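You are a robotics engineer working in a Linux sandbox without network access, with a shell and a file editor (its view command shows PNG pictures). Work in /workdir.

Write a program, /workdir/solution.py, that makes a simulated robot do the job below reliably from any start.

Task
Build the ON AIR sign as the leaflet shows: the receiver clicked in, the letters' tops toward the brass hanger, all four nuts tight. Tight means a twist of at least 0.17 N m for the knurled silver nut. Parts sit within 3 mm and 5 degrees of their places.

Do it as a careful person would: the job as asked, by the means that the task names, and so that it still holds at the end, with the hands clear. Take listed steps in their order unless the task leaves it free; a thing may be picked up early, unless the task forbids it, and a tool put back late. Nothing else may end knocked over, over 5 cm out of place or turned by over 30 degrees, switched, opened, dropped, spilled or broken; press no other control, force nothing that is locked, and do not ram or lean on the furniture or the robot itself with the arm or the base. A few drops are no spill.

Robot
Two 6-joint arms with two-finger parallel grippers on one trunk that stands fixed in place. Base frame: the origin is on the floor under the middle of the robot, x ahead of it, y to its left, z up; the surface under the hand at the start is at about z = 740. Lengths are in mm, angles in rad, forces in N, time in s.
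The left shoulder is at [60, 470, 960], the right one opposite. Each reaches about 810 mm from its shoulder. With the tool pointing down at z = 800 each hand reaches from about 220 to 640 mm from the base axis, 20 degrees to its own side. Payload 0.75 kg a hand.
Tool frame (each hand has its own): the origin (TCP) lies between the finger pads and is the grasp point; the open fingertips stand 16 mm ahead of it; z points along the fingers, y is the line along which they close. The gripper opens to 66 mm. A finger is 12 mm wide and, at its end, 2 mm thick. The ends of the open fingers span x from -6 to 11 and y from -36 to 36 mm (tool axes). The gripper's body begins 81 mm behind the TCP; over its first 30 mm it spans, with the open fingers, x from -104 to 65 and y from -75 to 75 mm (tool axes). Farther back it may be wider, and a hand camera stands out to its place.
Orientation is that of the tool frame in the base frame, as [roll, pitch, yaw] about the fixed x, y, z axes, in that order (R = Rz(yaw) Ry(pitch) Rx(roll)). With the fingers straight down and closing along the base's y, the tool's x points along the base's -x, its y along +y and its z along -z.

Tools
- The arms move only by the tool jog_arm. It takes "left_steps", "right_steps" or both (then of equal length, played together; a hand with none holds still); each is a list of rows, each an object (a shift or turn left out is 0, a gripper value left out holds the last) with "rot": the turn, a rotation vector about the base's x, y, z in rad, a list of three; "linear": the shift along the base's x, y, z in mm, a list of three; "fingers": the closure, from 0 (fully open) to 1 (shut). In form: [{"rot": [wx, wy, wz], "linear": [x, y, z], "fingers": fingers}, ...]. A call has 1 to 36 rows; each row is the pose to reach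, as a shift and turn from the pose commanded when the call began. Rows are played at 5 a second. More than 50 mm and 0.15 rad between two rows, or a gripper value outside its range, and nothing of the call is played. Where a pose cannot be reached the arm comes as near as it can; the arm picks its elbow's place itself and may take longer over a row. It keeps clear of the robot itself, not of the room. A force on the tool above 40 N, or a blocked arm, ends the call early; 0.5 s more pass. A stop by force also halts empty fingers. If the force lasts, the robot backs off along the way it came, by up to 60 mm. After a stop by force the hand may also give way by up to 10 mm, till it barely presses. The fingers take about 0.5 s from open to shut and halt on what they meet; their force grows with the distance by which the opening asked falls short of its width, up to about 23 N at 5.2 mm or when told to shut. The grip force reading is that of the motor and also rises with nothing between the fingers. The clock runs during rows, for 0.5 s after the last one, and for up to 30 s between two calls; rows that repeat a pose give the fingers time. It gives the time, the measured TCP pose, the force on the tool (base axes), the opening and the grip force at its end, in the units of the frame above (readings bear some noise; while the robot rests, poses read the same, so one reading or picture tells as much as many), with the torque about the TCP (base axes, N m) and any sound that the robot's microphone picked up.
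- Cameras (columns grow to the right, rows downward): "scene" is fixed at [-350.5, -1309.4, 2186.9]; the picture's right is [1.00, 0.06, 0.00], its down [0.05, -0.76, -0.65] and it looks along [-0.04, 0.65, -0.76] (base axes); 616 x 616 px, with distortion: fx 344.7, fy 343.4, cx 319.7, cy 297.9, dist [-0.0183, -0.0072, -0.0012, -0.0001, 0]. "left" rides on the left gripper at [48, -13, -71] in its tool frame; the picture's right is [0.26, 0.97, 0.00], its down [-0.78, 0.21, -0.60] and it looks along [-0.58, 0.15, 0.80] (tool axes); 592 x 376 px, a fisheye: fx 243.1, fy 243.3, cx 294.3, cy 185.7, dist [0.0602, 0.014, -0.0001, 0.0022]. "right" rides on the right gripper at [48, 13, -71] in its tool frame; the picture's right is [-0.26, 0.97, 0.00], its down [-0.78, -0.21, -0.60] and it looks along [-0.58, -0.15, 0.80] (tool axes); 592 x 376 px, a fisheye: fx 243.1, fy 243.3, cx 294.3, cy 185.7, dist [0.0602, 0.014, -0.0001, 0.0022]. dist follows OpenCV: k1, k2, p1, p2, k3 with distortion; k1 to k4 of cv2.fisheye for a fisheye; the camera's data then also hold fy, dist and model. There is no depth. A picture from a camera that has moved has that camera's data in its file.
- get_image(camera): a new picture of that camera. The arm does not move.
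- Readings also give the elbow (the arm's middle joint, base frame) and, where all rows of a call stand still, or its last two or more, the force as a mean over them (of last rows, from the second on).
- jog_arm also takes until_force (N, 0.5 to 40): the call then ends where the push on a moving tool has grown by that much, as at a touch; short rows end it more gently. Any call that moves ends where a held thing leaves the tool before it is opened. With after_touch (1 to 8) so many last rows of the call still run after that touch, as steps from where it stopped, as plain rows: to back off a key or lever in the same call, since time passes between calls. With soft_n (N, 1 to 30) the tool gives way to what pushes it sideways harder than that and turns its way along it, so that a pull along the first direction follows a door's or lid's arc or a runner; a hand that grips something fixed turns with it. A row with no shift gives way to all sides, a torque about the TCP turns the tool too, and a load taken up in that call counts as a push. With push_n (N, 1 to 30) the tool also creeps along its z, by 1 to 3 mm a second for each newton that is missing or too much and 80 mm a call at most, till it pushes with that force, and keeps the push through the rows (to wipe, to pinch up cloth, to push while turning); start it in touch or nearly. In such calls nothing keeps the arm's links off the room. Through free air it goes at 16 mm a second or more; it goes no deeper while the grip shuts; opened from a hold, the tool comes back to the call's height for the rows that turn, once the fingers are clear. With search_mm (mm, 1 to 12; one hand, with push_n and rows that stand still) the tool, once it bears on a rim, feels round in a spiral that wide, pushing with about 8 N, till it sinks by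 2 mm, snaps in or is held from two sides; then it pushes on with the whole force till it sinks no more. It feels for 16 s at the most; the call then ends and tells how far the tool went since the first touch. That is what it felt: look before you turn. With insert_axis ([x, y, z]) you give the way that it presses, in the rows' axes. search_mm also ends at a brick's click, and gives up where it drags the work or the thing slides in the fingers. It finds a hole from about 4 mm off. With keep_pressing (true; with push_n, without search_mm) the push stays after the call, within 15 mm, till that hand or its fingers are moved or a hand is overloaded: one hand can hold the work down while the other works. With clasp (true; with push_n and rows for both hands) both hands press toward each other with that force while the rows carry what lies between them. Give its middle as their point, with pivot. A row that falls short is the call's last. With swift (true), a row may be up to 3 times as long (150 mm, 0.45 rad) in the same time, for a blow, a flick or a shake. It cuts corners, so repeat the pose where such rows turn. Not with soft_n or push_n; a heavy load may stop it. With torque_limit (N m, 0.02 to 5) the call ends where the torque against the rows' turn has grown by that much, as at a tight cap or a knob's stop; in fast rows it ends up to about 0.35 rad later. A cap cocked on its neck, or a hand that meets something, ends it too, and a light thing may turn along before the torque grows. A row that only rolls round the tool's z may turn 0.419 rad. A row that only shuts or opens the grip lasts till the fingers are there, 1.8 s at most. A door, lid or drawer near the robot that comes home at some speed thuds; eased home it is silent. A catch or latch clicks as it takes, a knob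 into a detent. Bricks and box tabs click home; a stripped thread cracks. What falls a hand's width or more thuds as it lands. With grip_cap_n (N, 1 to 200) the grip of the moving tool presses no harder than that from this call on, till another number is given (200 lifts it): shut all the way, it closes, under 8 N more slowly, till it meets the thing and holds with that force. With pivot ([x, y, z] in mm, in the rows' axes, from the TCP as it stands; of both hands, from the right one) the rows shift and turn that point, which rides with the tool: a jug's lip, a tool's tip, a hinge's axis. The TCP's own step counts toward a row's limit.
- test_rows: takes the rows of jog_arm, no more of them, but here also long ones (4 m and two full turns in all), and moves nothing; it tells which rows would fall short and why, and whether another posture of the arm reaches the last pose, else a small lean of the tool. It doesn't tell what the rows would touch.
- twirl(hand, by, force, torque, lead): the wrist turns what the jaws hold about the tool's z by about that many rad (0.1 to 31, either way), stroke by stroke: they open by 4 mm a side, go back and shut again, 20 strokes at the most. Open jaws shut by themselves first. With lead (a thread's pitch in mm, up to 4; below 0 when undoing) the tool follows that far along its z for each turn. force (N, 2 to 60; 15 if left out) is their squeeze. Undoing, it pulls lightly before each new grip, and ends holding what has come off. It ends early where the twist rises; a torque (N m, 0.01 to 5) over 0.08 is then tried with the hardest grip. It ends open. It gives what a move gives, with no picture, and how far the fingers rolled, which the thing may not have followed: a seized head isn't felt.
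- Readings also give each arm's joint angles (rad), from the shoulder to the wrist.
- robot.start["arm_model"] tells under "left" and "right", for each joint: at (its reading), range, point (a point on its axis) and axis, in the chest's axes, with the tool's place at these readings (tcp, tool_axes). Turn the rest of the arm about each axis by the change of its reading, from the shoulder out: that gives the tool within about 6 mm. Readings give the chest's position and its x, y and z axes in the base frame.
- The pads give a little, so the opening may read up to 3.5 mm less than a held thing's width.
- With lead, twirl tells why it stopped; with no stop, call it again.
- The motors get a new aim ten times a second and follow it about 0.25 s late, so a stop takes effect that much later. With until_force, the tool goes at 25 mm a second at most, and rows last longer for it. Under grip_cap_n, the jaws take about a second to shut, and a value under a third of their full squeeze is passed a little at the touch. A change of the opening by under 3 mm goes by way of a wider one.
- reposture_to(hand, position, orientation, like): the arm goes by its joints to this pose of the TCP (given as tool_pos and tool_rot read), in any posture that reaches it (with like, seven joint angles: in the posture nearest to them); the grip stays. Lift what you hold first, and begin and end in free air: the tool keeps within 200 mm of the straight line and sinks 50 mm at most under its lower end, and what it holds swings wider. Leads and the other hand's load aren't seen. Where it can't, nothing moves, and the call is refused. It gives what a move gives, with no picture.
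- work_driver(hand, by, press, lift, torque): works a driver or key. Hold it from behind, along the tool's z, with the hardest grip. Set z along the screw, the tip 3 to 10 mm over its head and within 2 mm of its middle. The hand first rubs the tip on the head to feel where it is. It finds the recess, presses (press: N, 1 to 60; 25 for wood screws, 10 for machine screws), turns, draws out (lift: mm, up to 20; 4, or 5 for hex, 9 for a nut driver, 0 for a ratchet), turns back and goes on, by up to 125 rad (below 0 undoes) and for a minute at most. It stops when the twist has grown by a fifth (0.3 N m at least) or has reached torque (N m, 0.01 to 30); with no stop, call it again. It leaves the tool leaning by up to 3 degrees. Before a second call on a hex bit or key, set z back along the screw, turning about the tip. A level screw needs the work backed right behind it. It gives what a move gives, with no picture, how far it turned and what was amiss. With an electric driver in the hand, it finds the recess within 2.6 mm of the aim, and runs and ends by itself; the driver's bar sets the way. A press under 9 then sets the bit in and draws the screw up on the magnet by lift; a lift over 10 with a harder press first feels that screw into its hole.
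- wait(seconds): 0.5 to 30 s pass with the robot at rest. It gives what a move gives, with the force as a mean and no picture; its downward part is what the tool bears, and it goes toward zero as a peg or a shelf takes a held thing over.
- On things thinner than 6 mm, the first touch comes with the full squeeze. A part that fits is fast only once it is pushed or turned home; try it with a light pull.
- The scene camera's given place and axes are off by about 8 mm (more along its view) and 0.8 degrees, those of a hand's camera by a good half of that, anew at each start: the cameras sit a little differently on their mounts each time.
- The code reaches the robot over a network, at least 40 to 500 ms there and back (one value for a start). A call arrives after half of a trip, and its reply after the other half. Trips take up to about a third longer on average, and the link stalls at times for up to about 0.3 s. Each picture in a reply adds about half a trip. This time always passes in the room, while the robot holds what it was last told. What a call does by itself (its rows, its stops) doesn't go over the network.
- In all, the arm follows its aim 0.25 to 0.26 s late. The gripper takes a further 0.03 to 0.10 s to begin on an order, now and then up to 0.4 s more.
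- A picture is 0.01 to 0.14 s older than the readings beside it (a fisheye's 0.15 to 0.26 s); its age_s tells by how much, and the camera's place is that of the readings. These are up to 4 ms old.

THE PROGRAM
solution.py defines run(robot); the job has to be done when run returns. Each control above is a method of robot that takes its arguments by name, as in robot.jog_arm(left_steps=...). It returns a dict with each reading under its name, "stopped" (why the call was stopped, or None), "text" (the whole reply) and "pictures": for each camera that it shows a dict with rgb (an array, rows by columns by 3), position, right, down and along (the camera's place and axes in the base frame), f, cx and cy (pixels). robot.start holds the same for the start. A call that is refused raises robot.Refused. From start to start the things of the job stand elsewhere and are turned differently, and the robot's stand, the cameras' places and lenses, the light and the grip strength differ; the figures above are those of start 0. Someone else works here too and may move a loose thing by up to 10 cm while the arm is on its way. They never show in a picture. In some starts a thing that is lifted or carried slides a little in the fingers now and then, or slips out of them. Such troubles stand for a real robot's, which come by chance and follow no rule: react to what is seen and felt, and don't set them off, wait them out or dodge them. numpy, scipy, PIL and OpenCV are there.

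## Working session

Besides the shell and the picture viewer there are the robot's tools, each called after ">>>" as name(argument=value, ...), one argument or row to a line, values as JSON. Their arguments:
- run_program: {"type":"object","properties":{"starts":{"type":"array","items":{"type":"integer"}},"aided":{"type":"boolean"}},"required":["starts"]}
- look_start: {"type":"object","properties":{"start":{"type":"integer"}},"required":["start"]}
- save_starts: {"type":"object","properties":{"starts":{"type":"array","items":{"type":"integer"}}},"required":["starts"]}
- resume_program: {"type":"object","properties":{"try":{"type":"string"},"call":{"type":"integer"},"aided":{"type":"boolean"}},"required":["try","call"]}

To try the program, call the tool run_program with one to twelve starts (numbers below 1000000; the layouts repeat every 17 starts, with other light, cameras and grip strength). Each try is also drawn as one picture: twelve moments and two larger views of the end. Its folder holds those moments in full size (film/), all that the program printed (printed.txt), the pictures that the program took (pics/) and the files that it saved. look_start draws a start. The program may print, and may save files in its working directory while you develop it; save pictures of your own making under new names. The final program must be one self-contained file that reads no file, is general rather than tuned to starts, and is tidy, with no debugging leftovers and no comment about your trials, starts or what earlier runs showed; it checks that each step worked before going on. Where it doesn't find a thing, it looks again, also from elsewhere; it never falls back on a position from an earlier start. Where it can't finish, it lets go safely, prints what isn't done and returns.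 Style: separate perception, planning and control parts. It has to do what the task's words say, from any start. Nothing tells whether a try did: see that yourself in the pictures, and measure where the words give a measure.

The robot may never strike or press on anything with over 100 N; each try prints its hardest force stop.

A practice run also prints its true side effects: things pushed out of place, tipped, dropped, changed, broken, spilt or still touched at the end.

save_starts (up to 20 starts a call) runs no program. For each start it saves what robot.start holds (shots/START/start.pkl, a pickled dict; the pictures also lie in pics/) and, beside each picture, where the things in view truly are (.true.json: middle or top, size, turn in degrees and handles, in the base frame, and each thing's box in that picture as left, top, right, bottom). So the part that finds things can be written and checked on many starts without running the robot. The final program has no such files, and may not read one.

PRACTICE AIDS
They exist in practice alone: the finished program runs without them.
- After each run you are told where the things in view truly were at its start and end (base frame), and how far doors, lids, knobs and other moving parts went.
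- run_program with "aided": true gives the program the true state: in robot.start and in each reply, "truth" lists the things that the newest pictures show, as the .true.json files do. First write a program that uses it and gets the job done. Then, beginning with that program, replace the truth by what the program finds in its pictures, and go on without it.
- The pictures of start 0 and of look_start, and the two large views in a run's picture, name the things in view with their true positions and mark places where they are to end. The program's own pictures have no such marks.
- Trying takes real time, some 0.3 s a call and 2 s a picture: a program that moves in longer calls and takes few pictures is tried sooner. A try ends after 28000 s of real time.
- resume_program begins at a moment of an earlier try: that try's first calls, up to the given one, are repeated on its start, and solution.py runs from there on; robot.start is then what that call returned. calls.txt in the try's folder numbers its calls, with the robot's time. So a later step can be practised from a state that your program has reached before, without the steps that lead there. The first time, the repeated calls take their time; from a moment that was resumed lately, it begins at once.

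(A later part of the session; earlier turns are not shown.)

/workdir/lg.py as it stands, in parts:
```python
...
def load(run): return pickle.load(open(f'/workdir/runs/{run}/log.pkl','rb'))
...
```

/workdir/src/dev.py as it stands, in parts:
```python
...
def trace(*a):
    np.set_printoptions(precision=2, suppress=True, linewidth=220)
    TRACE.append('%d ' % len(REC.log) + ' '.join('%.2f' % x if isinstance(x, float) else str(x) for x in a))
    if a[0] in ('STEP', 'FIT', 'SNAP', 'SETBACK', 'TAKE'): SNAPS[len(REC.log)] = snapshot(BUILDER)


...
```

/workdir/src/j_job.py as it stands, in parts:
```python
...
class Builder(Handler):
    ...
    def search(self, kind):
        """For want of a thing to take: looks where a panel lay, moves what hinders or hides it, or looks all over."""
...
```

```bash
cd /workdir && cat src/g_plan.py
```

```text
# =====================================================================================
# Planning
# =====================================================================================

def corners(a, half, centre=(0, 0)):
    signs = np.array([(1, 1), (-1, 1), (-1, -1), (1, -1)])
    return carry(a, np.c_[centre + signs * half, np.zeros(4)])


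def board_corners(board):
    return np.vstack([corners(board, PANEL), corners(board, *HANGER)])


GRID_POINTS = np.stack(np.meshgrid(*[np.arange(BENCH[0][i], BENCH[1][i], GRID) for i in (0, 1)]), -1)


def cells(points):
    cell = np.round((np.asarray(points)[..., :2] - BENCH[0]) / GRID).astype(np.int32)
    return np.clip(cell, 0, np.subtract(GRID_POINTS.shape[1::-1], 1)).astype(np.int32)


def value_at(grid, points):
    cell = cells(points)
    return grid[cell[..., 1], cell[..., 0]]


def hull_mask(points):
    return cv2.fillConvexPoly(np.zeros(GRID_POINTS.shape[:2], np.uint8), cv2.convexHull(cells(points)), 1) > 0


def disc_mask(xy, radius):
    return norm(GRID_POINTS - xy, axis=2) < radius


def distance_to(mask):
    return GRID * cv2.distanceTransform((~mask).astype(np.uint8), cv2.DIST_L2, 5)


class Relief:
    """The height of whatever stands on the table, on a grid."""

    def __init__(self, scene, board, without=()):
        self.height = np.full(GRID_POINTS.shape[:2], TABLE, np.float32)
        self._widened = {}
        for rest, (half, centre) in itertools.product(scene.rests.values(), REST_BARS):
            self._box(rest, half, centre)
        for thing in scene.things():
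            if thing not in without:
                self._add(thing.kind, thing.pose)
        if board is not None:
            self._add("board", board)
            for kind, stud in scene.fitted:
                self._add(kind, board @ seat_pose(kind, stud))

    def _box(self, a, half, centre=(0, 0), above=0.0):
        inside = hull_mask(corners(a, half, centre))
        slope = -a[:2, 2] / a[2, 2]
        top = a[2, 3] + above + (GRID_POINTS[inside] - a[:2, 3]) @ slope
        self.height[inside] = np.maximum(self.height[inside], top)

    def _disc(self, centre, radius):
        inside = hull_mask(edge_circle(centre, radius, ANY, 16)[:, :3])
        self.height[inside] = np.maximum(self.height[inside], centre[2])

    def _add(self, kind, a):
        if kind in ROUND:
            self._disc(a[:3, 3], RADIUS[kind])
        elif kind == "receiver":
            self._box(a, RECEIVER)
        elif kind == "frame":
            for sign in (-1, 1):
                self._box(a, (PANEL[0], 14), (0, 61 * sign))
                self._box(a, (14, PANEL[1]), (86 * sign, 0))
        elif kind == "plate":
            self._box(a, PANEL)
            self._box(a, (62, 55), above=13)
        else:
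            self._box(a, PANEL)
            self._box(a, *HANGER)
            for stud in STUDS:
                self._disc(carry(a, np.r_[stud, STUD_HEIGHT]), STUD_RADIUS)

    def _within(self, points, margin):
        """The greatest height within `margin` of each point."""
        if margin not in self._widened:
            size = 2 * int(round(margin / GRID)) + 1
            self._widened[margin] = cv2.dilate(self.height, cv2.getStructuringElement(cv2.MORPH_ELLIPSE, (size, size)))
        return value_at(self._widened[margin], points)

    def clearance(self, points, margin):
        """How far the lowest of these points lies above what is within `margin` of it."""
        return float((points[:, 2] - self._within(points, margin)).min())

    def hides(self, eye, points):
        """Which of these points can't be seen from the eye."""
        rays = points + np.linspace(0, 0.8, 40)[:, None, None] * (eye - points)
        return (rays[..., 2] < self._within(rays, 8)).any(axis=0)


@functools.lru_cache(maxsize=None)
def gripper_points(gap, camera=True):
    fingers = [(np.array(hull, float) + (0, gap / 2, 0)) * (1, side, 1) for side in (-1, 1) for hull in FINGER_HULLS[:2]]
    points = [np.linspace(a, b, int(norm(a - b) / 4) + 2) for hull in fingers for a, b in itertools.combinations(hull, 2)]
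    for low, high in [BODY_BOX, CAMERA_BOX] if camera else [BODY_BOX]:
        grid = np.stack(np.meshgrid(*[np.linspace(a, b, int((b - a) / 9) + 2) for a, b in zip(low, high)]), -1)
        points.append(grid.reshape(-1, 3))
    return np.vstack(points)


def stand_gap(tool):
    """How far the open gripper keeps from the robot's stand."""
    points = carry(tool, gripper_points(OPEN, camera=False))
    return np.maximum(points[:, 0] - STAND_FRONT, points[:, 2] - STAND_TOP).min()


def load_points(load):
    """Points on the underside of a held thing, in the tool's axes."""
    if load.kind in PANELS:
        flat = [(x, y, -SHEET) for x in np.linspace(-100, 100, 21) for y in np.linspace(-75, 75, 16)]
        return carry(load.pose, flat)
    foot = -HEIGHT[load.kind] * UP
    return carry(load.pose, np.vstack([edge_circle(foot, RADIUS[load.kind], ANY, 16)[:, :3], foot]))


def pinch(xy, tips, yaw, lean=0.0, along=2.5):
    """The tool's pose with the pads' point `along` over xy and the fingertips' lowest corner at height `tips`."""
    height = tips + (FINGERTIP - 10) * np.cos(lean) + 6.5 * np.sin(lean)
    return tool_pose([xy[0], xy[1], height], yaw, lean) @ pose([-along, 0, -10.0])


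@dataclass
class Grasp:
    """`grip` is the tool's pose in the axes of the thing."""
    hand: str
    grip: np.ndarray
    width: float
    opening: float
    cost: float = 0.0


# The frame is taken by the middle of a long bar, the plate by the letter I: (grip, width, opening).
PANEL_GRIPS = {"frame": [(pinch((0, 61 * side), -9.8, yaw, lean), 28.0, 46.0)
                         for side in (-1, 1) for yaw in (0, np.pi) for lean in (0, 0.25, 0.5)],
               "plate": [(pinch((0, -12), 2.0, yaw, lean), 2 * LETTER_RADIUS, 18.0)
                         for yaw in (np.pi / 2, -np.pi / 2) for lean in (0, 0.2, 0.4, 0.58)]}


def cheapest(options):
    """Of (cost, choice) pairs, the choice with the least finite cost, or None."""
    cost, choice = min(options, key=lambda option: option[0], default=(np.inf, None))
    return choice if np.isfinite(cost) else None


class Planner:
    """Chooses grasps, places and paths."""

    EASY_REACH, FULL_REACH = 520.0, 590.0
    LEANS = (0.0, 0.15, 0.3, 0.45, 0.58, 0.68, 0.76, 0.84, 0.91)
    YAWS = np.arange(24) * np.pi / 12
    # Where upright pads take a part: along the tool's x, and the fingertips' height over the part's foot.
    PINCH = {"long": (2.5, 10.0), "short": (2.5, 3.5), "nut": (0.2, 3.0), "receiver": (2.5, 8.0)}

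    def __init__(self, calibration, scene):
        self.calibration, self.scene = calibration, scene

    def relief(self, *without):
        return Relief(self.scene, self.calibration.board(), without)

    def distance(self, hand, xy):
        return norm(np.asarray(xy)[..., :2] - self.calibration.kinematics[hand].shoulder[:2], axis=-1)

    def nearer_hand(self, xy):
        return min(HANDS, key=lambda hand: self.distance(hand, xy))

    def strain(self, hand, tool, rises=(0.0, 80.0)):
        """How awkward a pose is for an arm, also when raised by each of `rises`; infinite where out of reach."""
        kinematics, worst = self.calibration.kinematics[hand], 0.0
        for rise in rises:
            stretch = norm(tool[:3, 3] + rise * UP - kinematics.HAND * tool[:3, 2] - kinematics.shoulder)
            if stretch > self.FULL_REACH + (6 if rise else 0):
                return np.inf
            q = self.calibration.joints(hand, raised(tool, rise))
            if not kinematics.allows(q):
                return np.inf
            gap = np.inf if rise or tool[0, 3] > 360 else stand_gap(kinematics.forward(q))
            if gap < -2:
                return np.inf
            worst = max(worst, (max(0.0, stretch - self.EASY_REACH) / 45) ** 2 + 0.08 * q[5] ** 2 + q[3] ** 2
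                        + max(0.0, 12 - gap) / 3)
        return worst + 2 * sum(other == hand and norm(tool[:2, 3] - a[:2, 3]) < 35 and norm(tool[:3, :3] - a[:3, :3]) < 0.45
                               for other, a in self.scene.mishaps)

    @staticmethod
    def crowding(relief, tool, opening):
        """0 where the open gripper has ample room in this pose, infinite where it has none."""
        points = carry(tool, gripper_points(round(opening)))
        for margin, cost in ((12, 0.0), (8, 0.7), (4, 2.5), (2, 6.0)):
            if relief.clearance(points, margin) > 0.3:
                return cost
        return np.inf

    def _grasp(self, hand, thing, tool, width, relief):
        cost, room = self.strain(hand, tool), 0
        if np.isfinite(cost):
            crowding, room = min((self.crowding(relief, tool, min(width + room, OPEN)) + extra, room)
                                 for room, extra in ((18, 0), (11, 1)))
            cost += crowding
        return cost, Grasp(hand, inverse(thing) @ tool, width, min(width + room, OPEN), cost)

    def part_grasp(self, hand, part, lean, relief):
        """The best way to take a small part from the table with this hand and lean, or None."""
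        if part.kind == "receiver":
            ways = [(yaw_of(part.pose) + k * np.pi / 2, 2 * RECEIVER[1 - k % 2]) for k in range(0, 4, 1 if lean else 2)]
        else:
            ways = [(yaw, 2 * RADIUS[part.kind]) for yaw in self.YAWS]
        along, tips = self.PINCH[part.kind] if lean == 0 else (2.5, 3.0 + 0.5 * (HEIGHT[part.kind] - 14))
        tips += part.pose[2, 3] - HEIGHT[part.kind]
        return cheapest(self._grasp(hand, part.pose, pinch(part.xy, tips, yaw, lean, along), width, relief)
                        for yaw, width in ways)

    def panel_grasps(self, panel):
        """All ways to take a panel where it lies. The frame is gripped no deeper than there is room under it."""
        grasps, relief = [], self.relief(panel)
        for grip, width, opening in PANEL_GRIPS[panel.kind]:
            lift = max(0.0, 0.8 - relief.clearance(carry(panel.pose @ grip, gripper_points(round(opening))), 2))
            for hand in HANDS:
                cost = self.strain(hand, panel.pose @ grip) + 12 * lean_of(grip) + lift / 3
                if lift < (6.5 if panel.kind == "frame" else 2) and np.isfinite(cost):
                    grasps.append(Grasp(hand, raised(grip, lift), width, opening, cost))
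        return grasps

    def grasp_towards(self, kind, grasps, place):
        """Of a panel's grasps, the one that best suits this place too (the frame goes either way round), or None."""
        places = [place, place @ pose(axes=rot_z(np.pi))][:2 if kind == "frame" else 1]
        costs = [grasp.cost + min(self.strain(grasp.hand, a @ grasp.grip, (0, 45)) for a in places) for grasp in grasps]
        return cheapest((cost, replace(grasp, cost=cost)) for cost, grasp in zip(costs, grasps))

    def panel_grasp(self, panel):
        """The grasp by which a panel can be both taken and fitted, or None."""
        return self.grasp_towards(panel.kind, self.panel_grasps(panel), self.calibration.board() @ seat_pose(panel.kind))

    def board_grasp(self, board, goal):
        """A hold on the socket's walls, or on the fitted plate, by which the board can be slid to the goal; or None."""
        relief, options = Relief(self.scene, board, self.scene.parts), []
        if self.scene.has("plate"):
            for hand, (grip, width, opening) in itertools.product(HANDS, PANEL_GRIPS["plate"]):
                grip = seat_pose("plate") @ grip
                options.append((self.strain(hand, board @ grip), Grasp(hand, grip, width, opening)))
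        else:
            for hand, lean, k in itertools.product(HANDS, self.LEANS[:-2], range(4)):
                tool = board @ pinch(SOCKET_AT, 1.0, k * np.pi / 2, lean)
                cost, grasp = self._grasp(hand, board, tool, 2 * SOCKET_OUTER[1 - k % 2], relief)
                options.append((cost + 0.5 * (k % 2), grasp))
        way = [blend(board, goal, share) for share in np.linspace(0.15, 1, 7)]
        return cheapest((cost + max(self.strain(grasp.hand, a @ grasp.grip) for a in way) + 6 * lean_of(grasp.grip), grasp)
                        for cost, grasp in options if np.isfinite(cost))

    def reaches(self, board):
        """How far each stud, and the socket, lies from the nearer shoulder."""
        places = carry(board, np.c_[np.vstack([STUDS, SOCKET_AT]), np.zeros(5)])
        return np.min([self.distance(hand, places) for hand in HANDS], axis=0)

    def brink(self, board):
        """How far the board lies from the table's near edge; its hanger may stand over."""
        return min(corners(board, PANEL)[:, 0].min() - self.scene.edge, board_corners(board)[:, 0].min() - STAND_FRONT)

    def board_in_reach(self, reach):
        board = self.calibration.board()
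        return self.reaches(board).max() < reach and self.brink(board) > -10

    def site_cost(self, board, panel_grasps):
        """How awkward it is to build the sign with the board here."""
        reach, brink = self.reaches(board), self.brink(board)
        if reach.max() > 562 or brink < 0:
            return np.inf
        grasps = [self.grasp_towards(kind, ways, board @ seat_pose(kind)) for kind, ways in panel_grasps.items()]
        socket = carry(board, seat_pose("receiver")[:3, 3])
        handovers = sum(self.distance(self.nearer_hand(part.xy), socket) > 565 for part in self.scene.loose("receiver"))
        return (((np.maximum(reach[:4] - 490, 0) / 45) ** 2).sum() + max(0, 30 - brink) / 12 + handovers
                + sum(grasp.cost if grasp else 20 for grasp in grasps))

    @staticmethod
    def sweep(route):
        """The part of the table that the board passes over as it is slid from each of these poses to the next."""
        return np.any([hull_mask(np.vstack([board_corners(blend(a, b, share)) for share in np.linspace(0, 1, 5)]))
                       for a, b in zip(route, route[1:])], axis=0)

    def in_the_way(self, sweep):
        """The loose things that the board would meet."""
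        room = distance_to(sweep & ~hull_mask(board_corners(self.calibration.board())))
        return ([part for part in self.scene.parts if value_at(room, part.xy) < RADIUS[part.kind] + 13]
                + [panel for panel in self.scene.panels.values() if value_at(room, load_points(panel)).min() < 8])

    def route(self):
        """The board's poses from where it lies to where both arms together reach all of it from above; or None."""
        board = self.calibration.board()
        rests = Relief(self.scene, None, self.scene.things()).height > TABLE
        blocked = (distance_to(rests) < 7) & (distance_to(hull_mask(board_corners(board))) > 3)
        goals = [level_pose((x, y), board[2, 3], yaw_of(board) + turn) for x in range(290, 400, 12)
                 for y in range(-60, 61, 20) for turn in np.radians(np.arange(-90, 91, 15))]
        options, panel_grasps = [], {kind: self.panel_grasps(panel) for kind, panel in self.scene.panels.items()}
        for goal in goals:
            cost = self.site_cost(goal, panel_grasps)
            if np.isfinite(cost):
                sweep = self.sweep([board, goal])
                clearing = sum(6 if thing.kind in PANELS else 1.2 for thing in self.in_the_way(sweep))
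                options.append((cost + clearing + 1.5 * abs(step_between(board, goal)[5]) + 50 * (blocked & sweep).any(), goal))
        goals = [goal for _, goal in sorted(options, key=lambda option: option[0])[:90:3]]
        routes = [[board, goal] for goal in goals]
        routes += [[board, level_pose(blend(board, goal, share)[:2, 3], board[2, 3], yaw_of(board)), goal]
                   for goal in goals for share in (0.8, 0.6)]
        return next((route for route in routes if not (blocked & self.sweep(route)).any()
                     and all(self.brink(b) > -10 and self.board_grasp(a, b) for a, b in zip(route, route[1:]))), None)

    def hands_for(self, kind, stud):
        """The hands that reach a part's place from above."""
        xy = carry(self.calibration.board(), seat_pose(kind, stud)[:3, 3])
        return [hand for hand in HANDS if self.distance(hand, xy) < 578] or [self.nearer_hand(xy)]

    def next_part(self, kind, studs):
        """The easiest (part, grasp, stud) that one upright hand can see through, or None."""
        options = []
        for part in self.scene.loose(kind):
            relief = self.relief(part)
            grasps = {hand: self.part_grasp(hand, part, 0.0, relief) for hand in HANDS}
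            for stud in studs:
                xy = carry(self.calibration.board(), seat_pose(kind, stud)[:3, 3])
                options += [(grasps[hand].cost + self.distance(hand, xy) / 100 + 3 * self.scene.misses_at(part.xy),
                             (part, grasps[hand], stud)) for hand in self.hands_for(kind, stud) if grasps[hand]]
        return cheapest(options)

    def hindrances(self, part):
        """The things without one of which this part could be taken, the nearest first."""
        others = [thing for thing in self.scene.things() if thing is not part]
        for thing in sorted(others, key=lambda thing: norm(thing.xy - part.xy)):
            relief = self.relief(part, thing)
            if norm(thing.xy - part.xy) < 250 and any(self.part_grasp(hand, part, lean, relief)
                                                      for hand in HANDS for lean in self.LEANS):
                yield thing

    def taker(self, part):
        """The hand on whose side parts of this kind are scarcer."""
        others = [self.nearer_hand(other.xy) for other in self.scene.loose(part.kind) if other is not part]
        return min(HANDS, key=lambda hand: (others.count(hand), self.distance(hand, part.xy)))

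    def panel_aside(self, panel, keep_free):
        """A grasp and a better place for a panel, on its rest or on the table, away from `keep_free`; or None."""
        relief, kind, rest = self.relief(panel), panel.kind, self.scene.rests.get(panel.kind)
        room, grasps = distance_to(~self.scene.bare | (relief.height > TABLE)), self.panel_grasps(panel)
        places = [level_pose((x, y), TABLE + SHEET, turn * np.pi / 4)
                  for x in range(290, 600, 30) for y in range(-480, 481, 30) for turn in range(8)]
        places = [a for a in places if value_at(room, load_points(Thing(kind, a))).min() > 10]
        if rest is not None:
            on_rest = [rest @ level_pose((x, y), SHEET, turn * np.pi / 2)
                       for x in (-25, 0, 25) for y in (-35, 0, 35) for turn in range(4)]
            places += [a for a in on_rest if relief.clearance(load_points(Thing(kind, a)), 6) > -1.5]
        options, seat = [], self.calibration.board() @ seat_pose(kind)
        for place in places:
            onward = min(self.strain(hand, place @ grip) + self.strain(hand, seat @ grip, (0, 45)) + 12 * lean_of(grip)
                         for hand in HANDS for grip, _, _ in PANEL_GRIPS[kind])
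            covered = 0 if keep_free is None else hull_mask(corners(place, np.add(PANEL, 15)))[keep_free].mean()
            cost = min(onward, 20) + 25 * covered + 8 * (covered > 0)
            options += [(cost + grasp.cost + self.strain(grasp.hand, place @ grasp.grip), (grasp, place)) for grasp in grasps]
        return cheapest(options)

    def transfer(self, part, taker, keep_free=None):
        """A grasp, and a place for the part from which `taker` can fetch it (or nearer to that); or None."""
        relief = self.relief(part)
        room = distance_to(~self.scene.bare | (relief.height > TABLE))[::4, ::4] - RADIUS[part.kind]
        if keep_free is None:
            room *= self.distance(taker, GRID_POINTS[::4, ::4]) < max(self.distance(taker, part.xy) - 30, 540)
        else:
            room = np.minimum(room, distance_to(keep_free)[::4, ::4] - RADIUS[part.kind] - 6)
        spots, room = GRID_POINTS[::4, ::4][room > 14], room[room > 14]
        reach = self.distance(taker, spots)
        costs = (np.maximum(32 - room, 0) / 5 + np.maximum(reach - 510, 0) / 25 + 8 * (reach > 570)
                 + np.maximum(330 - reach, 0) / 25 + np.maximum(250 - spots[:, 0], 0) / 15 + norm(spots - part.xy, axis=1) / 300)
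        for xy in [part.xy] + self.scene.misses:
            costs[norm(spots - xy, axis=1) < 25] = np.inf
        options = []
        for hand, lean in itertools.product(HANDS, self.LEANS):
            grasp = self.part_grasp(hand, part, lean, relief)
            if grasp is None:
                continue
            beyond = np.maximum(self.distance(hand, spots) - 200 * np.sin(lean) - self.EASY_REACH, 0)
            ranked = np.argsort(costs + np.where(beyond < 62, (beyond / 45) ** 2, np.inf))
            for spot, yaw in itertools.product(ranked[[k * k for k in range(14) if k * k < len(ranked)]], self.YAWS[::2]):
                place = level_pose(spots[spot], part.pose[2, 3], yaw)
                cost = grasp.cost + 4 * lean + costs[spot] + self.strain(hand, place @ grasp.grip)
                if np.isfinite(cost):
                    options.append((cost + self.crowding(relief, place @ grasp.grip, grasp.opening), (grasp, place)))
        return cheapest(options)

    def seat_for(self, hand, load, stud):
        """The held part's place on the board, turned to suit the arm and the camera; or None."""
        board, relief, options = self.calibration.board(), self.relief(), []
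        for spin in self.YAWS if load.kind in ROUND else (0,) if load.kind == "plate" else (0, np.pi):
            seat = seat_pose(load.kind, stud) @ pose(axes=rot_z(spin))
            tool = seat @ inverse(load.pose)
            cost = self.strain(hand, board @ tool, (0, 45))
            if stud is not None and np.isfinite(cost):
                cost += 3 * norm(tool[:2, 0] + (0, np.sign(STUDS[stud][1])))
                cost += min(self.crowding(relief, board @ raised(tool, 6), 32), 8) / 2
                if self.scene.has("nut", stud):
                    cost += 20 * np.maximum(0.75 - self.roll_window(hand, board @ tool, stud), 0).sum()
                elif load.kind == "nut":
                    room = self.calibration.kinematics[hand].roll_room(self.calibration.joints(hand, board @ tool))
                    cost += 3 * np.maximum(np.subtract((2.0, 0.8), room), 0).sum()
            options.append((cost, seat))
        return cheapest(options)

    def roll_window(self, hand, tool, stud):
        """How far open fingers round a nut can turn clockwise, and anticlockwise, and still keep off the letters."""
        room = self.calibration.kinematics[hand].roll_room(self.calibration.joints(hand, tool))
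        letters = SPINE[norm(SPINE - STUDS[stud], axis=1) < 31] - STUDS[stud]
        closing = yaw_of(inverse(self.calibration.board()) @ tool) + np.pi / 2
        ahead = (closing - np.arctan2(letters[:, 1], letters[:, 0])) % np.pi
        clear = [turn.min(initial=np.inf) - 0.55 for turn in (ahead, np.pi - ahead)]
        return np.minimum(np.subtract(room, (0.6, 0)), clear)

    def reach_for(self, kind, stud, tips, along):
        """A hand, and its pose in the board's axes with the fingertips' point `along` at `tips` over a fitted part."""
        hand = self.nearer_hand(carry(self.calibration.board(), seat_pose(kind, stud)[:3, 3]))
        part = inverse(pinch((0, 0), tips, 0.0, along=along))
        seat = self.seat_for(hand, Thing(kind, part), stud)
        return hand, None if seat is None else seat @ inverse(part)

    def viewpoint(self, xy, turn=0.0):
        """A hand and a pose from which its camera sees the table round this spot."""
        hand = self.nearer_hand(xy)
        shoulder, far = self.calibration.kinematics[hand].shoulder[:2], self.distance(hand, xy)
        outward = (xy - shoulder) / far
        heading = np.arctan2(outward[1], outward[0]) + turn
        offset = xy - 25 * np.array([np.cos(heading), np.sin(heading)]) - shoulder
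        position = shoulder + offset / norm(offset) * np.clip(norm(offset), 240, 540)
        return hand, tool_pose([*position, 915], heading, 0.0 if far < 570 or turn else 0.2)

    def path(self, hand, start, goal, points, relief):
        """Tool poses from start to goal: up, across above everything, and down. None where out of reach."""
        ends = [self.calibration.joints(hand, tool) for tool in (start, goal)]
        if any(q is None for q in ends):
            return None
        across = []
        for share in np.linspace(0, 1, 25):
            tool = self.calibration.tool(hand, ends[0] + share * (ends[1] - ends[0]))
            across.append(raised(tool, start[2, 3] + share * (goal[2, 3] - start[2, 3]) - tool[2, 3]))
        lowest = np.array([tool[2, 3] + 14 - relief.clearance(carry(tool, points), 16) for tool in across])
        lowest = np.maximum(lowest, [STAND_TOP + 30 if stand_gap(tool) < 8 else 0 for tool in across])
        if all(tool[2, 3] >= low for tool, low in zip(across, lowest)):
            return across
        level = max(lowest.max(), min(start[2, 3], goal[2, 3]))
        return [start] + [raised(tool, max(0.0, level - tool[2, 3])) for tool in across] + [goal]
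```

```bash
cd /workdir && awk '$1>=101 && $1<=150' runs/021_start422/trace.txt | cut -c1-330; python - <<'P'
import pickle
s,L=pickle.load(open('runs/021_start422/log.pkl','rb'))
import re
for i in range(116,128):
    n,k,r=L[i]
    print(i+1,n,{a:b for a,b in k.items() if 'steps' not in a},r.get('t'),r.get('heard'),' | '.join(l for l in r['text'].split('\n') if not re.match('(left|right)[_ ]|chest|t: ', l))[:200], [x.get('middle') or x.get('top') for x in r.get('truth',[]) if 'receiver' in str(x.get('name'))] if isinstance(r.get('truth'),list) else type(r.get('truth')))
P
```

```text
101 board left 209 0.77 [-1.32  0.15  0.14] [ 0.15  0.18 -0.22]
101 STEP receiver [None] t 227.30
101 TAKE receiver left [270.42 199.21] lean 0.00 cost 0.00
102 moved left [271.69 197.05 834.35] by 203.22 miss [ 3.3  -0.18  1.06] [-0.29 -0.37 -0.61]
103 part receiver 60 1.00 [ 2.   -1.43 -1.43]
103 newcomers
104 moved left [271.92 199.51 791.35] by 44.11 miss [ 1.01 -0.65  1.07] [-0.16 -0.03 -0.03]
105 part receiver 60 1.00 [-0.9  -0.15 -1.52]
106 moved left [272.5  198.81 764.35] by 27.63 miss [ 0.56 -0.5   0.69] [-0.1  -0.32 -0.07]
107 part receiver 60 1.00 [ 0.    0.36 -0.96]
108 grip receiver 23.10 24.00
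109 moved left [273.36 198.41 805.34] by 40.00 miss [-0.08  0.1  -0.78] [0.18 0.1  0.05]
110 held receiver 39 0.79 [3.25 0.17 8.93] [-0.05 -0.18 -0.6 ] [ 0.   0.  -0.1]
110 FIT receiver None left 530.82
111 moved left [310.1   -1.36 805.94] by 292.88 miss [-1.23  1.72 -2.18] [-0.05  0.04 -0.01]
112 held receiver 39 0.97 [3.46 0.08 8.72] [0.21 0.09 0.21] [0.   0.   0.25]
112 board left 78 0.92 [-0.6   0.3   0.47] [0.13 0.14 0.23]
113 moved left [310.42  -1.16 791.09] by 12.63 miss [-0.2  -0.61  2.42] [ 0.01 -0.27 -0.16]
114 held receiver 39 1.00 [3.46 0.06 8.68] [0.   0.02 0.04] [0.   0.   0.03]
114 board left 71 0.93 [-0.28  0.12  0.34] [0.08 0.08 0.09]
115 nudge [ 0.   13.04 -8.97  0.    0.    0.  ] [  0.72  15.22 -16.95  -0.28   4.7    4.96] [ 0.2  -1.38  1.01]
116 nudge [0.   0.   3.74 0.   0.   0.  ] [-0.08 -0.64  9.37  0.36 -9.64  0.88] [-0.31 -0.5  -1.19]
117 nudge [-0.93 -3.71  2.94  0.    0.    0.  ] [-1.13 -0.83 -0.93  0.43  0.85  0.67] [ 0.29 -0.52 -0.5 ]
118 held receiver 39 1.00 [3.47 0.04 8.63] [0.01 0.02 0.05] [ 0.   -0.    0.03]
118 board left 69 0.91 [-0.05 -0.11  0.27] [ 0.06  0.06 -0.03]
118 aim receiver 1.00 h 2.3 [-0.27  0.46 -0.  ] yaw 0.49
120 held receiver 39 1.00 [3.45 0.06 8.66] [-0.02 -0.01 -0.02] [0.   0.   0.01]
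120 board left 100 0.64 [-0.16 -0.06 -0.32] [ 0.09  0.   -0.  ]
120 depths [5.28] aside [0.27 0.03] F [1.9, -5.1, -1.0]
121 jog left {'push_n': 14} [310.45  -1.32 779.33] [-3.2, 4.4, 17.2] 23.10 
122 jog left {'push_n': 19} [310.47  -2.42 777.92] [-4.9, 8.1, 19.1] 23.10 
123 moved left [310.47  -2.42 796.03] by 18.11 miss [  0.38  -0.3  -10.42] [0.08 0.28 0.02]
124 held receiver 39 1.00 [4.54 0.07 7.09] [ 1.1  -0.01  1.56] [0.   0.   0.04]
124 board left 90 0.48 [8.9  8.47 1.87] [-0.26 -0.11 -0.43]
124 SETBACK the back board was no longer in its place t 265.10
125 moved left [310.97  -2.52 850.  ] by 64.44 miss [-0.85  1.18 -7.64] [ 0.33  0.68 -0.11]
126 moved left [273.13 196.83 789.11] by 267.05 miss [ 1.47 -4.25  7.41] [-0.62 -1.03  0.01]
127 held receiver 38 0.95 [4.2  0.04 7.21] [-0.35  0.03 -0.12] [-0.07 -3.62 -0.03]
128 jog left {} [281.21 186.12 792.95] [-1.3, 2.2, 3.5] 23.10 heard: pop | stops so far: 1, the hardest at 50 N | stopped in row 7 (left hand): the force on the tool passed its limit at 50 N (the readings are from after the stop); the commanded pose is now the measured one
128 SETBACK the left arm stopped in row 7 (left hand): the force on the tool passed its limit at 50 N t 275.50
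129 moved left [281.21 186.12 850.  ] by 57.05 miss [-1.5   2.01 -2.67] [0.14 0.79 0.09]
130 moved left [272.75 197.55 789.47] by 59.10 miss [ 4.1  -4.25  5.83] [-0.11 -1.    0.02]
131 held receiver 36 0.94 [2.81 0.19 6.1 ] [-1.32 -0.15  1.2 ] [  1.44 -15.7    0.66]
132 jog left {} [282.49 185.92 793.74] [-0.3, 1.8, 2.8] 23.10 stops so far: 2, the hardest at 50 N | stopped in row 10 (left hand): the force on the tool passed its limit at 45 N (the readings are from after the stop); the commanded pose is now the measured one
132 SETBACK the left arm stopped in row 10 (left hand): the force on the tool passed its limit at 45 N t 283.90
133 moved left [282.49 185.92 850.  ] by 56.26 miss [-1.94  1.77 -2.51] [0.32 0.78 0.06]
134 moved left [270.89 200.06 788.68] by 61.08 miss [ 2.88 -5.2   8.12] [ 0.02 -1.26 -0.  ]
135 held receiver 32 0.94 [1.62 0.37 5.17] [-0.81 -0.13  1.28] [-0.14 -6.49 -0.92]
136 SETBACK the left arm fell short of a pose t 291.40
137 moved left [279.67 189.21 850.  ] by 55.76 miss [ 1.1  14.09 -8.71] [-0.18  1.64 -1.13]
138 SETBACK the left arm fell short of a pose t 297.40
139 moved left [270.78 206.53 850.  ] by 53.97 miss [-3.09  7.35 -6.13] [ 0.11  1.22 -0.7 ]
140 SETBACK the left arm fell short of a pose t 303.50
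141 moved left [267.08 201.13 850.  ] by 53.52 miss [-0.42  6.7  -4.67] [-0.23  0.8  -0.23]
142 SETBACK the left arm fell short of a pose t 309.40
143 moved left [269.49 206.16 850.  ] by 53.37 miss [-0.09  4.11 -5.56] [-0.25  0.55 -0.34]
144 SETBACK the left arm fell short of a pose t 315.10
145 moved left [270.23 201.17 850.  ] by 52.52 miss [-0.17  6.76 -4.78] [ 0.01  0.51 -0.28]
146 SETBACK the left arm fell short of a pose t 320.40
147 moved left [270.41 201.67 850.  ] by 44.77 miss [-0.12  3.65 -3.29] [-0.35  0.4  -0.29]
148 SETBACK the left arm fell short of a pose t 326.00
149 moved left [270.25 201.92 850.  ] by 46.08 miss [-1.69  4.06 -3.68] [-0.09  0.73 -0.18]
150 SETBACK the left arm fell short of a pose t 331.40
117 jog_arm {} 254.1 None  [None]
118 get_image {'camera': 'left'} None None taken [None]
119 jog_arm {} 256.9 None  [None]
120 get_image {'camera': 'left'} None None taken [None]
121 jog_arm {'push_n': 14} 259.9 None  [None]
122 jog_arm {'push_n': 19} 262.3 None  [None]
123 jog_arm {} 265.1 None  [None]
124 get_image {'camera': 'left'} None None taken [None]
125 jog_arm {} 269.5 None  [None]
126 jog_arm {} 273.0 None  [None]
127 get_image {'camera': 'left'} None None taken [None]
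128 jog_arm {} 275.5 pop heard: pop | stops so far: 1, the hardest at 50 N | stopped in row 7 (left hand): the force on the tool passed its limit at 50 N (the readings are from after the stop); the commanded pose is now the m [None]
```

```bash
cd /workdir && python - <<'P'
import glob,re
for f in sorted(glob.glob('runs/01[4-9]*/trace.txt')+glob.glob('runs/02*/trace.txt')):
    L=open(f).read().split('\n')
    out=[];on=False
    for l in L:
        if ' FIT receiver' in l: on=True
        elif on and (' STEP long' in l): break
        if on:
            if ' aim receiver' in l: out.append('aim h'+l.split(' h ')[1].split()[0])
            elif ' depths ' in l: out.append('d'+l.split()[2])
            elif ' jog ' in l:
                m=re.search(r"push_n': (\d+)",l); z=re.search(r'\[[^\]]* ([\d.]+) *\]',l.split('}')[1])
                out.append(('P'+m.group(1) if m else 'dip')+'@'+(z.group(1) if z else '')+('*' if 'snap' in l else ''))
            elif ' moved ' in l and out and out[-1][0] in 'Pd': out.append('miss'+re.search(r'miss \[([^\]]*)\]',l).group(1).split()[2])
            elif 'SETBACK' in l: out.append('SB')
    print(f[5:17],' '.join(out[:12]))
P
```

```text
014_start205 aim h3.0 dip@777.65* d[6.69] miss6.7
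014_start206 aim h4.0 d[5.16] P14@778.14* miss0.93
014_start207 aim h3.5 dip@777.59* d[6.12] miss-3.52
014_start208 aim h4.0 d[5.12] P14@778.35* miss4.04
014_start210 aim h4.6 d[3.08] P14@777.24* miss1.78
014_start212 aim h1.3 d[2.81] P14@776.38* miss-0.92
014_start213 aim h4.0 d[5.29] P14@778.57* miss-4.19
014_start214 aim h2.2 d[2.38] P9@777.6* d[7.3] miss1.37
014_start217 aim h2.6 d[1.19] P9@781.72 d[1.02] miss-7.14 aim h4.0 d[0.62] P9@777.57* d[5.88] miss-5.53
014_start218 aim h2.7 dip@778.59* d[6.44] miss-3.21
014_start219 aim h2.3 d[5.36] P14@778.07* miss0.9
014_start220 aim h3.9 d[3.14] P14@777.14* miss1.4
015_start0/t 
016_start213 
017_start306 aim h4.9 d[1.66] P9@781.04 d[3.77] P14@780.78 P19@780.68 SB dip@771.54 SB P14@790.84 P19@791.08 SB
017_start308 aim h2.3 d[5.03] P14@777.4* miss-5.08
017_start309 aim h2.8 dip@778.79* d[6.25] miss-7.4
017_start310 aim h2.7 d[2.04] P9@777.4* d[6.38] miss3.41
017_start311 aim h2.5 d[3.43] P14@777.7* miss-5.28
017_start313 aim h4.4 d[4.56] P14@779.61* miss-3.47
017_start314 aim h3.3 dip@778.91* d[6.33] miss-8.48
017_start316 aim h4.3 d[2.74] P14@776.48* miss-5.21
017_start317 aim h1.6 d[4.06] P14@779.03* miss-1.38
017_start318 aim h0.5 d[2.54] P14@781.49 P19@777.6* miss3.64
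017_start319 aim h2.8 d[4.5] P14@778.03* miss-1.01
017_start322 aim h3.5 d[2.31] P9@777.49* d[6.98] miss-1.06
018_start309 aim h2.6 d[-0.8] P9@779.9 d[2.61] miss-8.45 SB aim h3.1 d[2.86] P14@778.84* miss-5.07
019_start314 aim h1.3 d[3.48] P14@778.16* miss1.57
020_start306 aim h2.5 d[4.3] P14@779.56* miss-1.57
021_start408 aim h2.7 d[4.71] P14@776.66* miss0.65
021_start409 aim h1.9 d[4.04] P14@778.03* miss3.46
021_start410 aim h4.3 d[5.55] P14@777.52* miss0.3
021_start412 aim h2.9 d[1.92] P9@780.67 d[4.71] P14@780.54 P19@780.34 miss2.76 aim h7.8 d[3.67] P14@778.29* miss5.95
021_start414 aim h2.8 dip@779.22* d[5.63] miss-7.14
021_start416 aim h2.2 dip@779.78* d[5.64] miss-0.86
021_start417 aim h2.8 d[5.33] P14@776.64* miss-0.05
021_start419 aim h3.0 d[4.7] P14@778.19* miss-1.34
021_start420 aim h2.8 d[2.17] P9@777.35* d[6.32] miss-9.67
021_start422 aim h2.3 d[5.28] P14@779.33 P19@777.92 miss-10.42 SB dip@792.95 SB dip@793.74 SB SB SB
021_start423 aim h1.7 d[3.17] P14@779.13* miss-0.7
021_start424 aim h1.9 dip@777.93* d[6.39] miss-3.92
```

```bash
cd /workdir && cat dv.py; grep -n "def fit_outline" -A48 src/c_edges.py; grep -n "def board_outline" -A22 src/c_edges.py; grep -n "def spread" -A4 src/*.py; head -20 src/a_geometry.py
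```

```text
import pickle,json,glob,sys,time
for f in sorted(glob.glob('/workdir/src/[a-z]_*.py')): exec(compile(open(f).read(),f,'exec'))
np.set_printoptions(precision=2,suppress=True,linewidth=220)
def trace(*a): pass
def grid(ims,out='tmp/a.png',cols=2,scale=1,rot=False):
    ims=[cv2.resize(np.ascontiguousarray(np.clip(i[::-1,::-1] if rot else i,0,255).astype(np.uint8)),None,fx=scale,fy=scale,interpolation=cv2.INTER_CUBIC) for i in ims]
    ims=[np.dstack([i]*3) if i.ndim==2 else i for i in ims]
    h=max(i.shape[0] for i in ims); w=max(i.shape[1] for i in ims)
    M=np.zeros(((len(ims)+cols-1)//cols*h,cols*w,3),np.uint8)
    for k,i in enumerate(ims):
        M[k//cols*h:k//cols*h+i.shape[0],k%cols*w:k%cols*w+i.shape[1]]=i
        cv2.putText(M,str(k),(k%cols*w+3,k//cols*h+14),0,0.5,(255,255,0),1)
    cv2.imwrite(out,M[:,:,::-1])
def mkview(h,r,p): return View(h,np.array(r[h+'_joint angles'])[[0,1,3,4,5,6]],r[h+'_finger_gap'],Lens(p),cv2.GaussianBlur(p['rgb'].astype(np.float32),(0,0),.7))
def nominal(st,h):
    p=st['pictures'][h]; return inverse(pose(st[h+'_tool_pos'],Rotation.from_euler('xyz',st[h+'_tool_rot']).as_matrix()))@pose(p['position'],np.c_[p['right'],p['down'],p['along']])
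def loadviews(run):
    st,log=pickle.load(open(f'runs/{run}/log.pkl','rb')); last=st; V=[]
    for i,(n,k,r) in enumerate(log):
        if 'left_tool_pos' in r: last=r
        if n=='get_image' and k['camera']!='scene': v=mkview(k['camera'],last,r['pictures'][k['camera']]); v.i=i; v.truth=r.get('truth'); V.append(v)
    return st,V
KIND={'studded back board':'board','gold frame':'frame','lettered clear plate':'plate','long silver spacer':'long','short black spacer':'short','white receiver':'receiver','knurled silver nut':'nut'}
def truth(s):
    s%=17; T=[]
    for h in ('scene','left','right'):
        for t in json.load(open(f'shots/{s}/pics/000_{h}.true.json'))['things']:
            if t['name'] in KIND and not any(u['name']==t['name'] and np.hypot(*np.subtract(u['centre'],t['centre'])[:2])<3 for u in T): T.append(t)
    T=[(KIND[t['name']],np.array(t['centre'],float),np.radians(t['yaw'])) for t in T]
    T+={2:[('long',np.array([560.,-166,752]),0)],12:[('short',np.array([429.,348,747]),0)],13:[('short',np.array([548.,-88,747]),0)]}.get(s,[])
    return [(k,c-(rot_z(y)@[0,12,0] if k=='board' else 0),y) for k,c,y in T]
def overlay(v,cam,items,scale=2,gamma=.8):
    im=cv2.resize((255*(v.image/255.)**gamma).astype(np.uint8),None,fx=scale,fy=scale,interpolation=cv2.INTER_CUBIC)
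    for outline,T in items:
        seen=inverse(cam)@T; E=outline(inverse(seen)[:3,3]); f=find_edges(v,seen,E,2)
        if f is None: continue
        uv=v.lens.project(carry(seen,f[0])); r=((f[1]-uv)*f[2]).sum(1)
        for u,w,e in zip(uv,f[3],r): cv2.circle(im,tuple(int(round(a)) for a in (u+.5)*scale-.5),1,(0,220,0) if w>0 and abs(e)<.8 else (255,0,255),-1)
    return im
_VC={}
def snap(run,call):
    """calibration, scene, load at the last snapshot at or before call; and a function giving prepared views by call number"""
    S=pickle.load(open(f'runs/{run}/snaps.pkl','rb')); d=S[max(k for k in S if k<=call)]
    t=lambda x: x and Thing(*x)
    C=Calibration(); vars(C).update(d['cal']); sc=Scene(); vars(sc).update(d['scene'])
    sc.parts=[t(p) for p in d['parts']]; sc.panels={k:t(p) for k,p in d['panels'].items()}
    if run not in _VC: _VC.clear(); _VC[run]={v.i+1:v for v in loadviews(run)[1]}
    def view(i):
        v=_VC[run][i]
        if v.blind is None: v.blind=v.lens.blind(C.mount[v.hand],v.gap); v.wood=table_colour(v,C.camera(v))
        return v
    return C,sc,{k:t(p) for k,p in d['load'].items()},view
def true_board(v):
    for t in v.truth or []:
        if 'board' in t['name']: y=np.radians(t['yaw']); return level_pose(np.array(t['centre'])-rot_z(y)@[0,12,0],754,y)
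304:def fit_outline(shots, guess, doubt, reaches, play=0.8):
305-    """Fits one pose to the shots, each (view, camera pose, outline).
306-
307-    `doubt` is the guess's covariance. Edges are sought within each of `reaches` in turn, and agree within `play` (pixels).
308-    """
309-    thing, prior = guess, np.linalg.inv(doubt)
310-    firmness, agreeing, shown = np.zeros((6, 6)), 0, 0
311-    for reach in reaches:
312-        found = [(view, inverse(camera), find_edges(view, inverse(camera) @ thing,
313-                                                    outline(carry(inverse(thing), camera[:3, 3])), reach))
314-                 for view, camera, outline in shots]
315-        for turn in range(4):
316-            tolerance = max(play / 2, reach / (3 + 1.5 * turn))
317-            firmness, pull, agreeing, shown = np.zeros((6, 6)), np.zeros(6), 0, 0
318-            for view, to_camera, edges in found:
319-                if edges is None:
320-                    continue
321-                points, targets, normal, weight = edges
322-                pixels = view.lens.project(carry(to_camera @ thing, points + 0.01 * np.eye(4, 3, -1)[:, None]))
323-                miss = ((targets - pixels[0]) * normal).sum(1)
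324-                slope = 100 * ((pixels[1:] - pixels[0]) * normal).sum(2).T
325-                slope = np.c_[slope, np.cross(points, slope)]
326-                trust = weight / (1 + (miss / tolerance) ** 2) ** 2 / tolerance**2
327-                firmness += slope.T @ (trust[:, None] * slope)
328-                pull += slope.T @ (trust * miss)
329-                agreeing += int(((weight > 0) & (np.abs(miss) < play)).sum())
330-                shown += len(miss)
331-            thing = stepped(thing, np.linalg.solve(firmness + prior, pull + prior @ step_between(thing, guess)))
332-    return Fit(thing, firmness, agreeing, shown)
333-
334-
335-def slide_outline(view, camera, outline, guess, span, turns=(0.0,)):
336-    """Slides and turns an outline in its own plane to where the picture's edges suit it best."""
337-    scale = norm(camera[:3, 3] - guess[:3, 3]) / view.lens.focal[0]
338-    pitch = max(1.2 * scale, span / 14)
339-    blur = max(1.0, 0.7 * pitch / scale)
340-    image = cv2.GaussianBlur(view.image, (0, 0), 0.6 * blur)
341-    ticks = np.arange(-np.ceil(span / pitch), np.ceil(span / pitch) + 1) * pitch
342-    shifts = np.array([(x, y, 0) for x in ticks for y in ticks if np.hypot(x, y) <= span + pitch])
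343-    best = (-np.inf, guess)
344-    for turn in turns:
345-        thing = guess @ pose(axes=rot_z(turn))
346-        seen = inverse(camera) @ thing
347-        edges = outline(inverse(seen)[:3, 3])
348-        edges = edges[::len(edges) // 130 + 1]
349-        normal = projected(view, seen, edges)[1]
350-        pixels = view.lens.project(carry(seen, edges[:, :3] + shifts[:, None]))
351-        change = sample(image, pixels + blur * normal) - sample(image, pixels - blur * normal)
352-        shown = view.shows(pixels)
181:def board_outline(eye, receiver_in=False):
182-    edges = [silhouette(edge_rectangle(PANEL, 0, TO_WOOD, 5, 9), 11.5, eye),
183-             silhouette(edge_rectangle(SOCKET_OUTER, SOCKET_HEIGHT, DARKER, 3, 2, SOCKET_AT), SOCKET_HEIGHT, eye)]
184-    if receiver_in:
185-        edges[1] = edges[1][facing(edges[1], eye) > -0.1]
186-        top = edge_rectangle(RECEIVER, SEAT["receiver"], DARKER, 3, 2, SOCKET_AT)
187-        edges.append(top[facing(top, eye) < -0.35])
188-    else:
189-        inner = edge_rectangle(SOCKET_INNER, SOCKET_HEIGHT, DARKER, 3, 4, SOCKET_AT, hollow=True)
190-        edges.append(silhouette(inner, SOCKET_HEIGHT, eye))
191-    return np.vstack(edges)
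192-
193-
194-FRAME_RIM, FRAME_WINDOW = edge_rectangle(PANEL, 0, ANY, 5, 9), edge_rectangle((71.8, 46.7), 0, ANY, 5, 3, hollow=True)
195-
196-
197-def fitted_frame_outline(eye):
198-    """Over the dark board, it is the window's upper edge that stands out."""
199-    return np.vstack([silhouette(FRAME_RIM, SHEET, eye, 0.3), np.c_[FRAME_WINDOW[:, :9], np.tile(DARKER, (len(FRAME_WINDOW), 1))]])
200-
201-
202-def frame_outline(eye):
203-    holes = [edge_circle(np.r_[stud, 0], BORE["frame"], DARKER, 12, hollow=True) for stud in STUDS]
src/a_geometry.py:101:def spread(shift, height, lean, yaw):
src/a_geometry.py-102-    """Covariance of a step, from its standard deviations."""
src/a_geometry.py-103-    return np.diag(np.square([shift, shift, height, lean, lean, yaw]))
src/a_geometry.py-104-
src/a_geometry.py-105-
"""Builds the ON AIR sign.

Parts of this file: geometry and the kit's measures, perception, planning, control, the job.
Lengths are in mm, angles in rad. A pose is a 4 x 4 matrix; a step is six numbers, a shift and
a rotation vector in the pose's own axes.
"""
import functools
import itertools
import re
from dataclasses import dataclass, field, replace

import cv2
import numpy as np
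from scipy.spatial import cKDTree
from scipy.spatial.transform import Rotation

# =====================================================================================
# Geometry
# =====================================================================================
```

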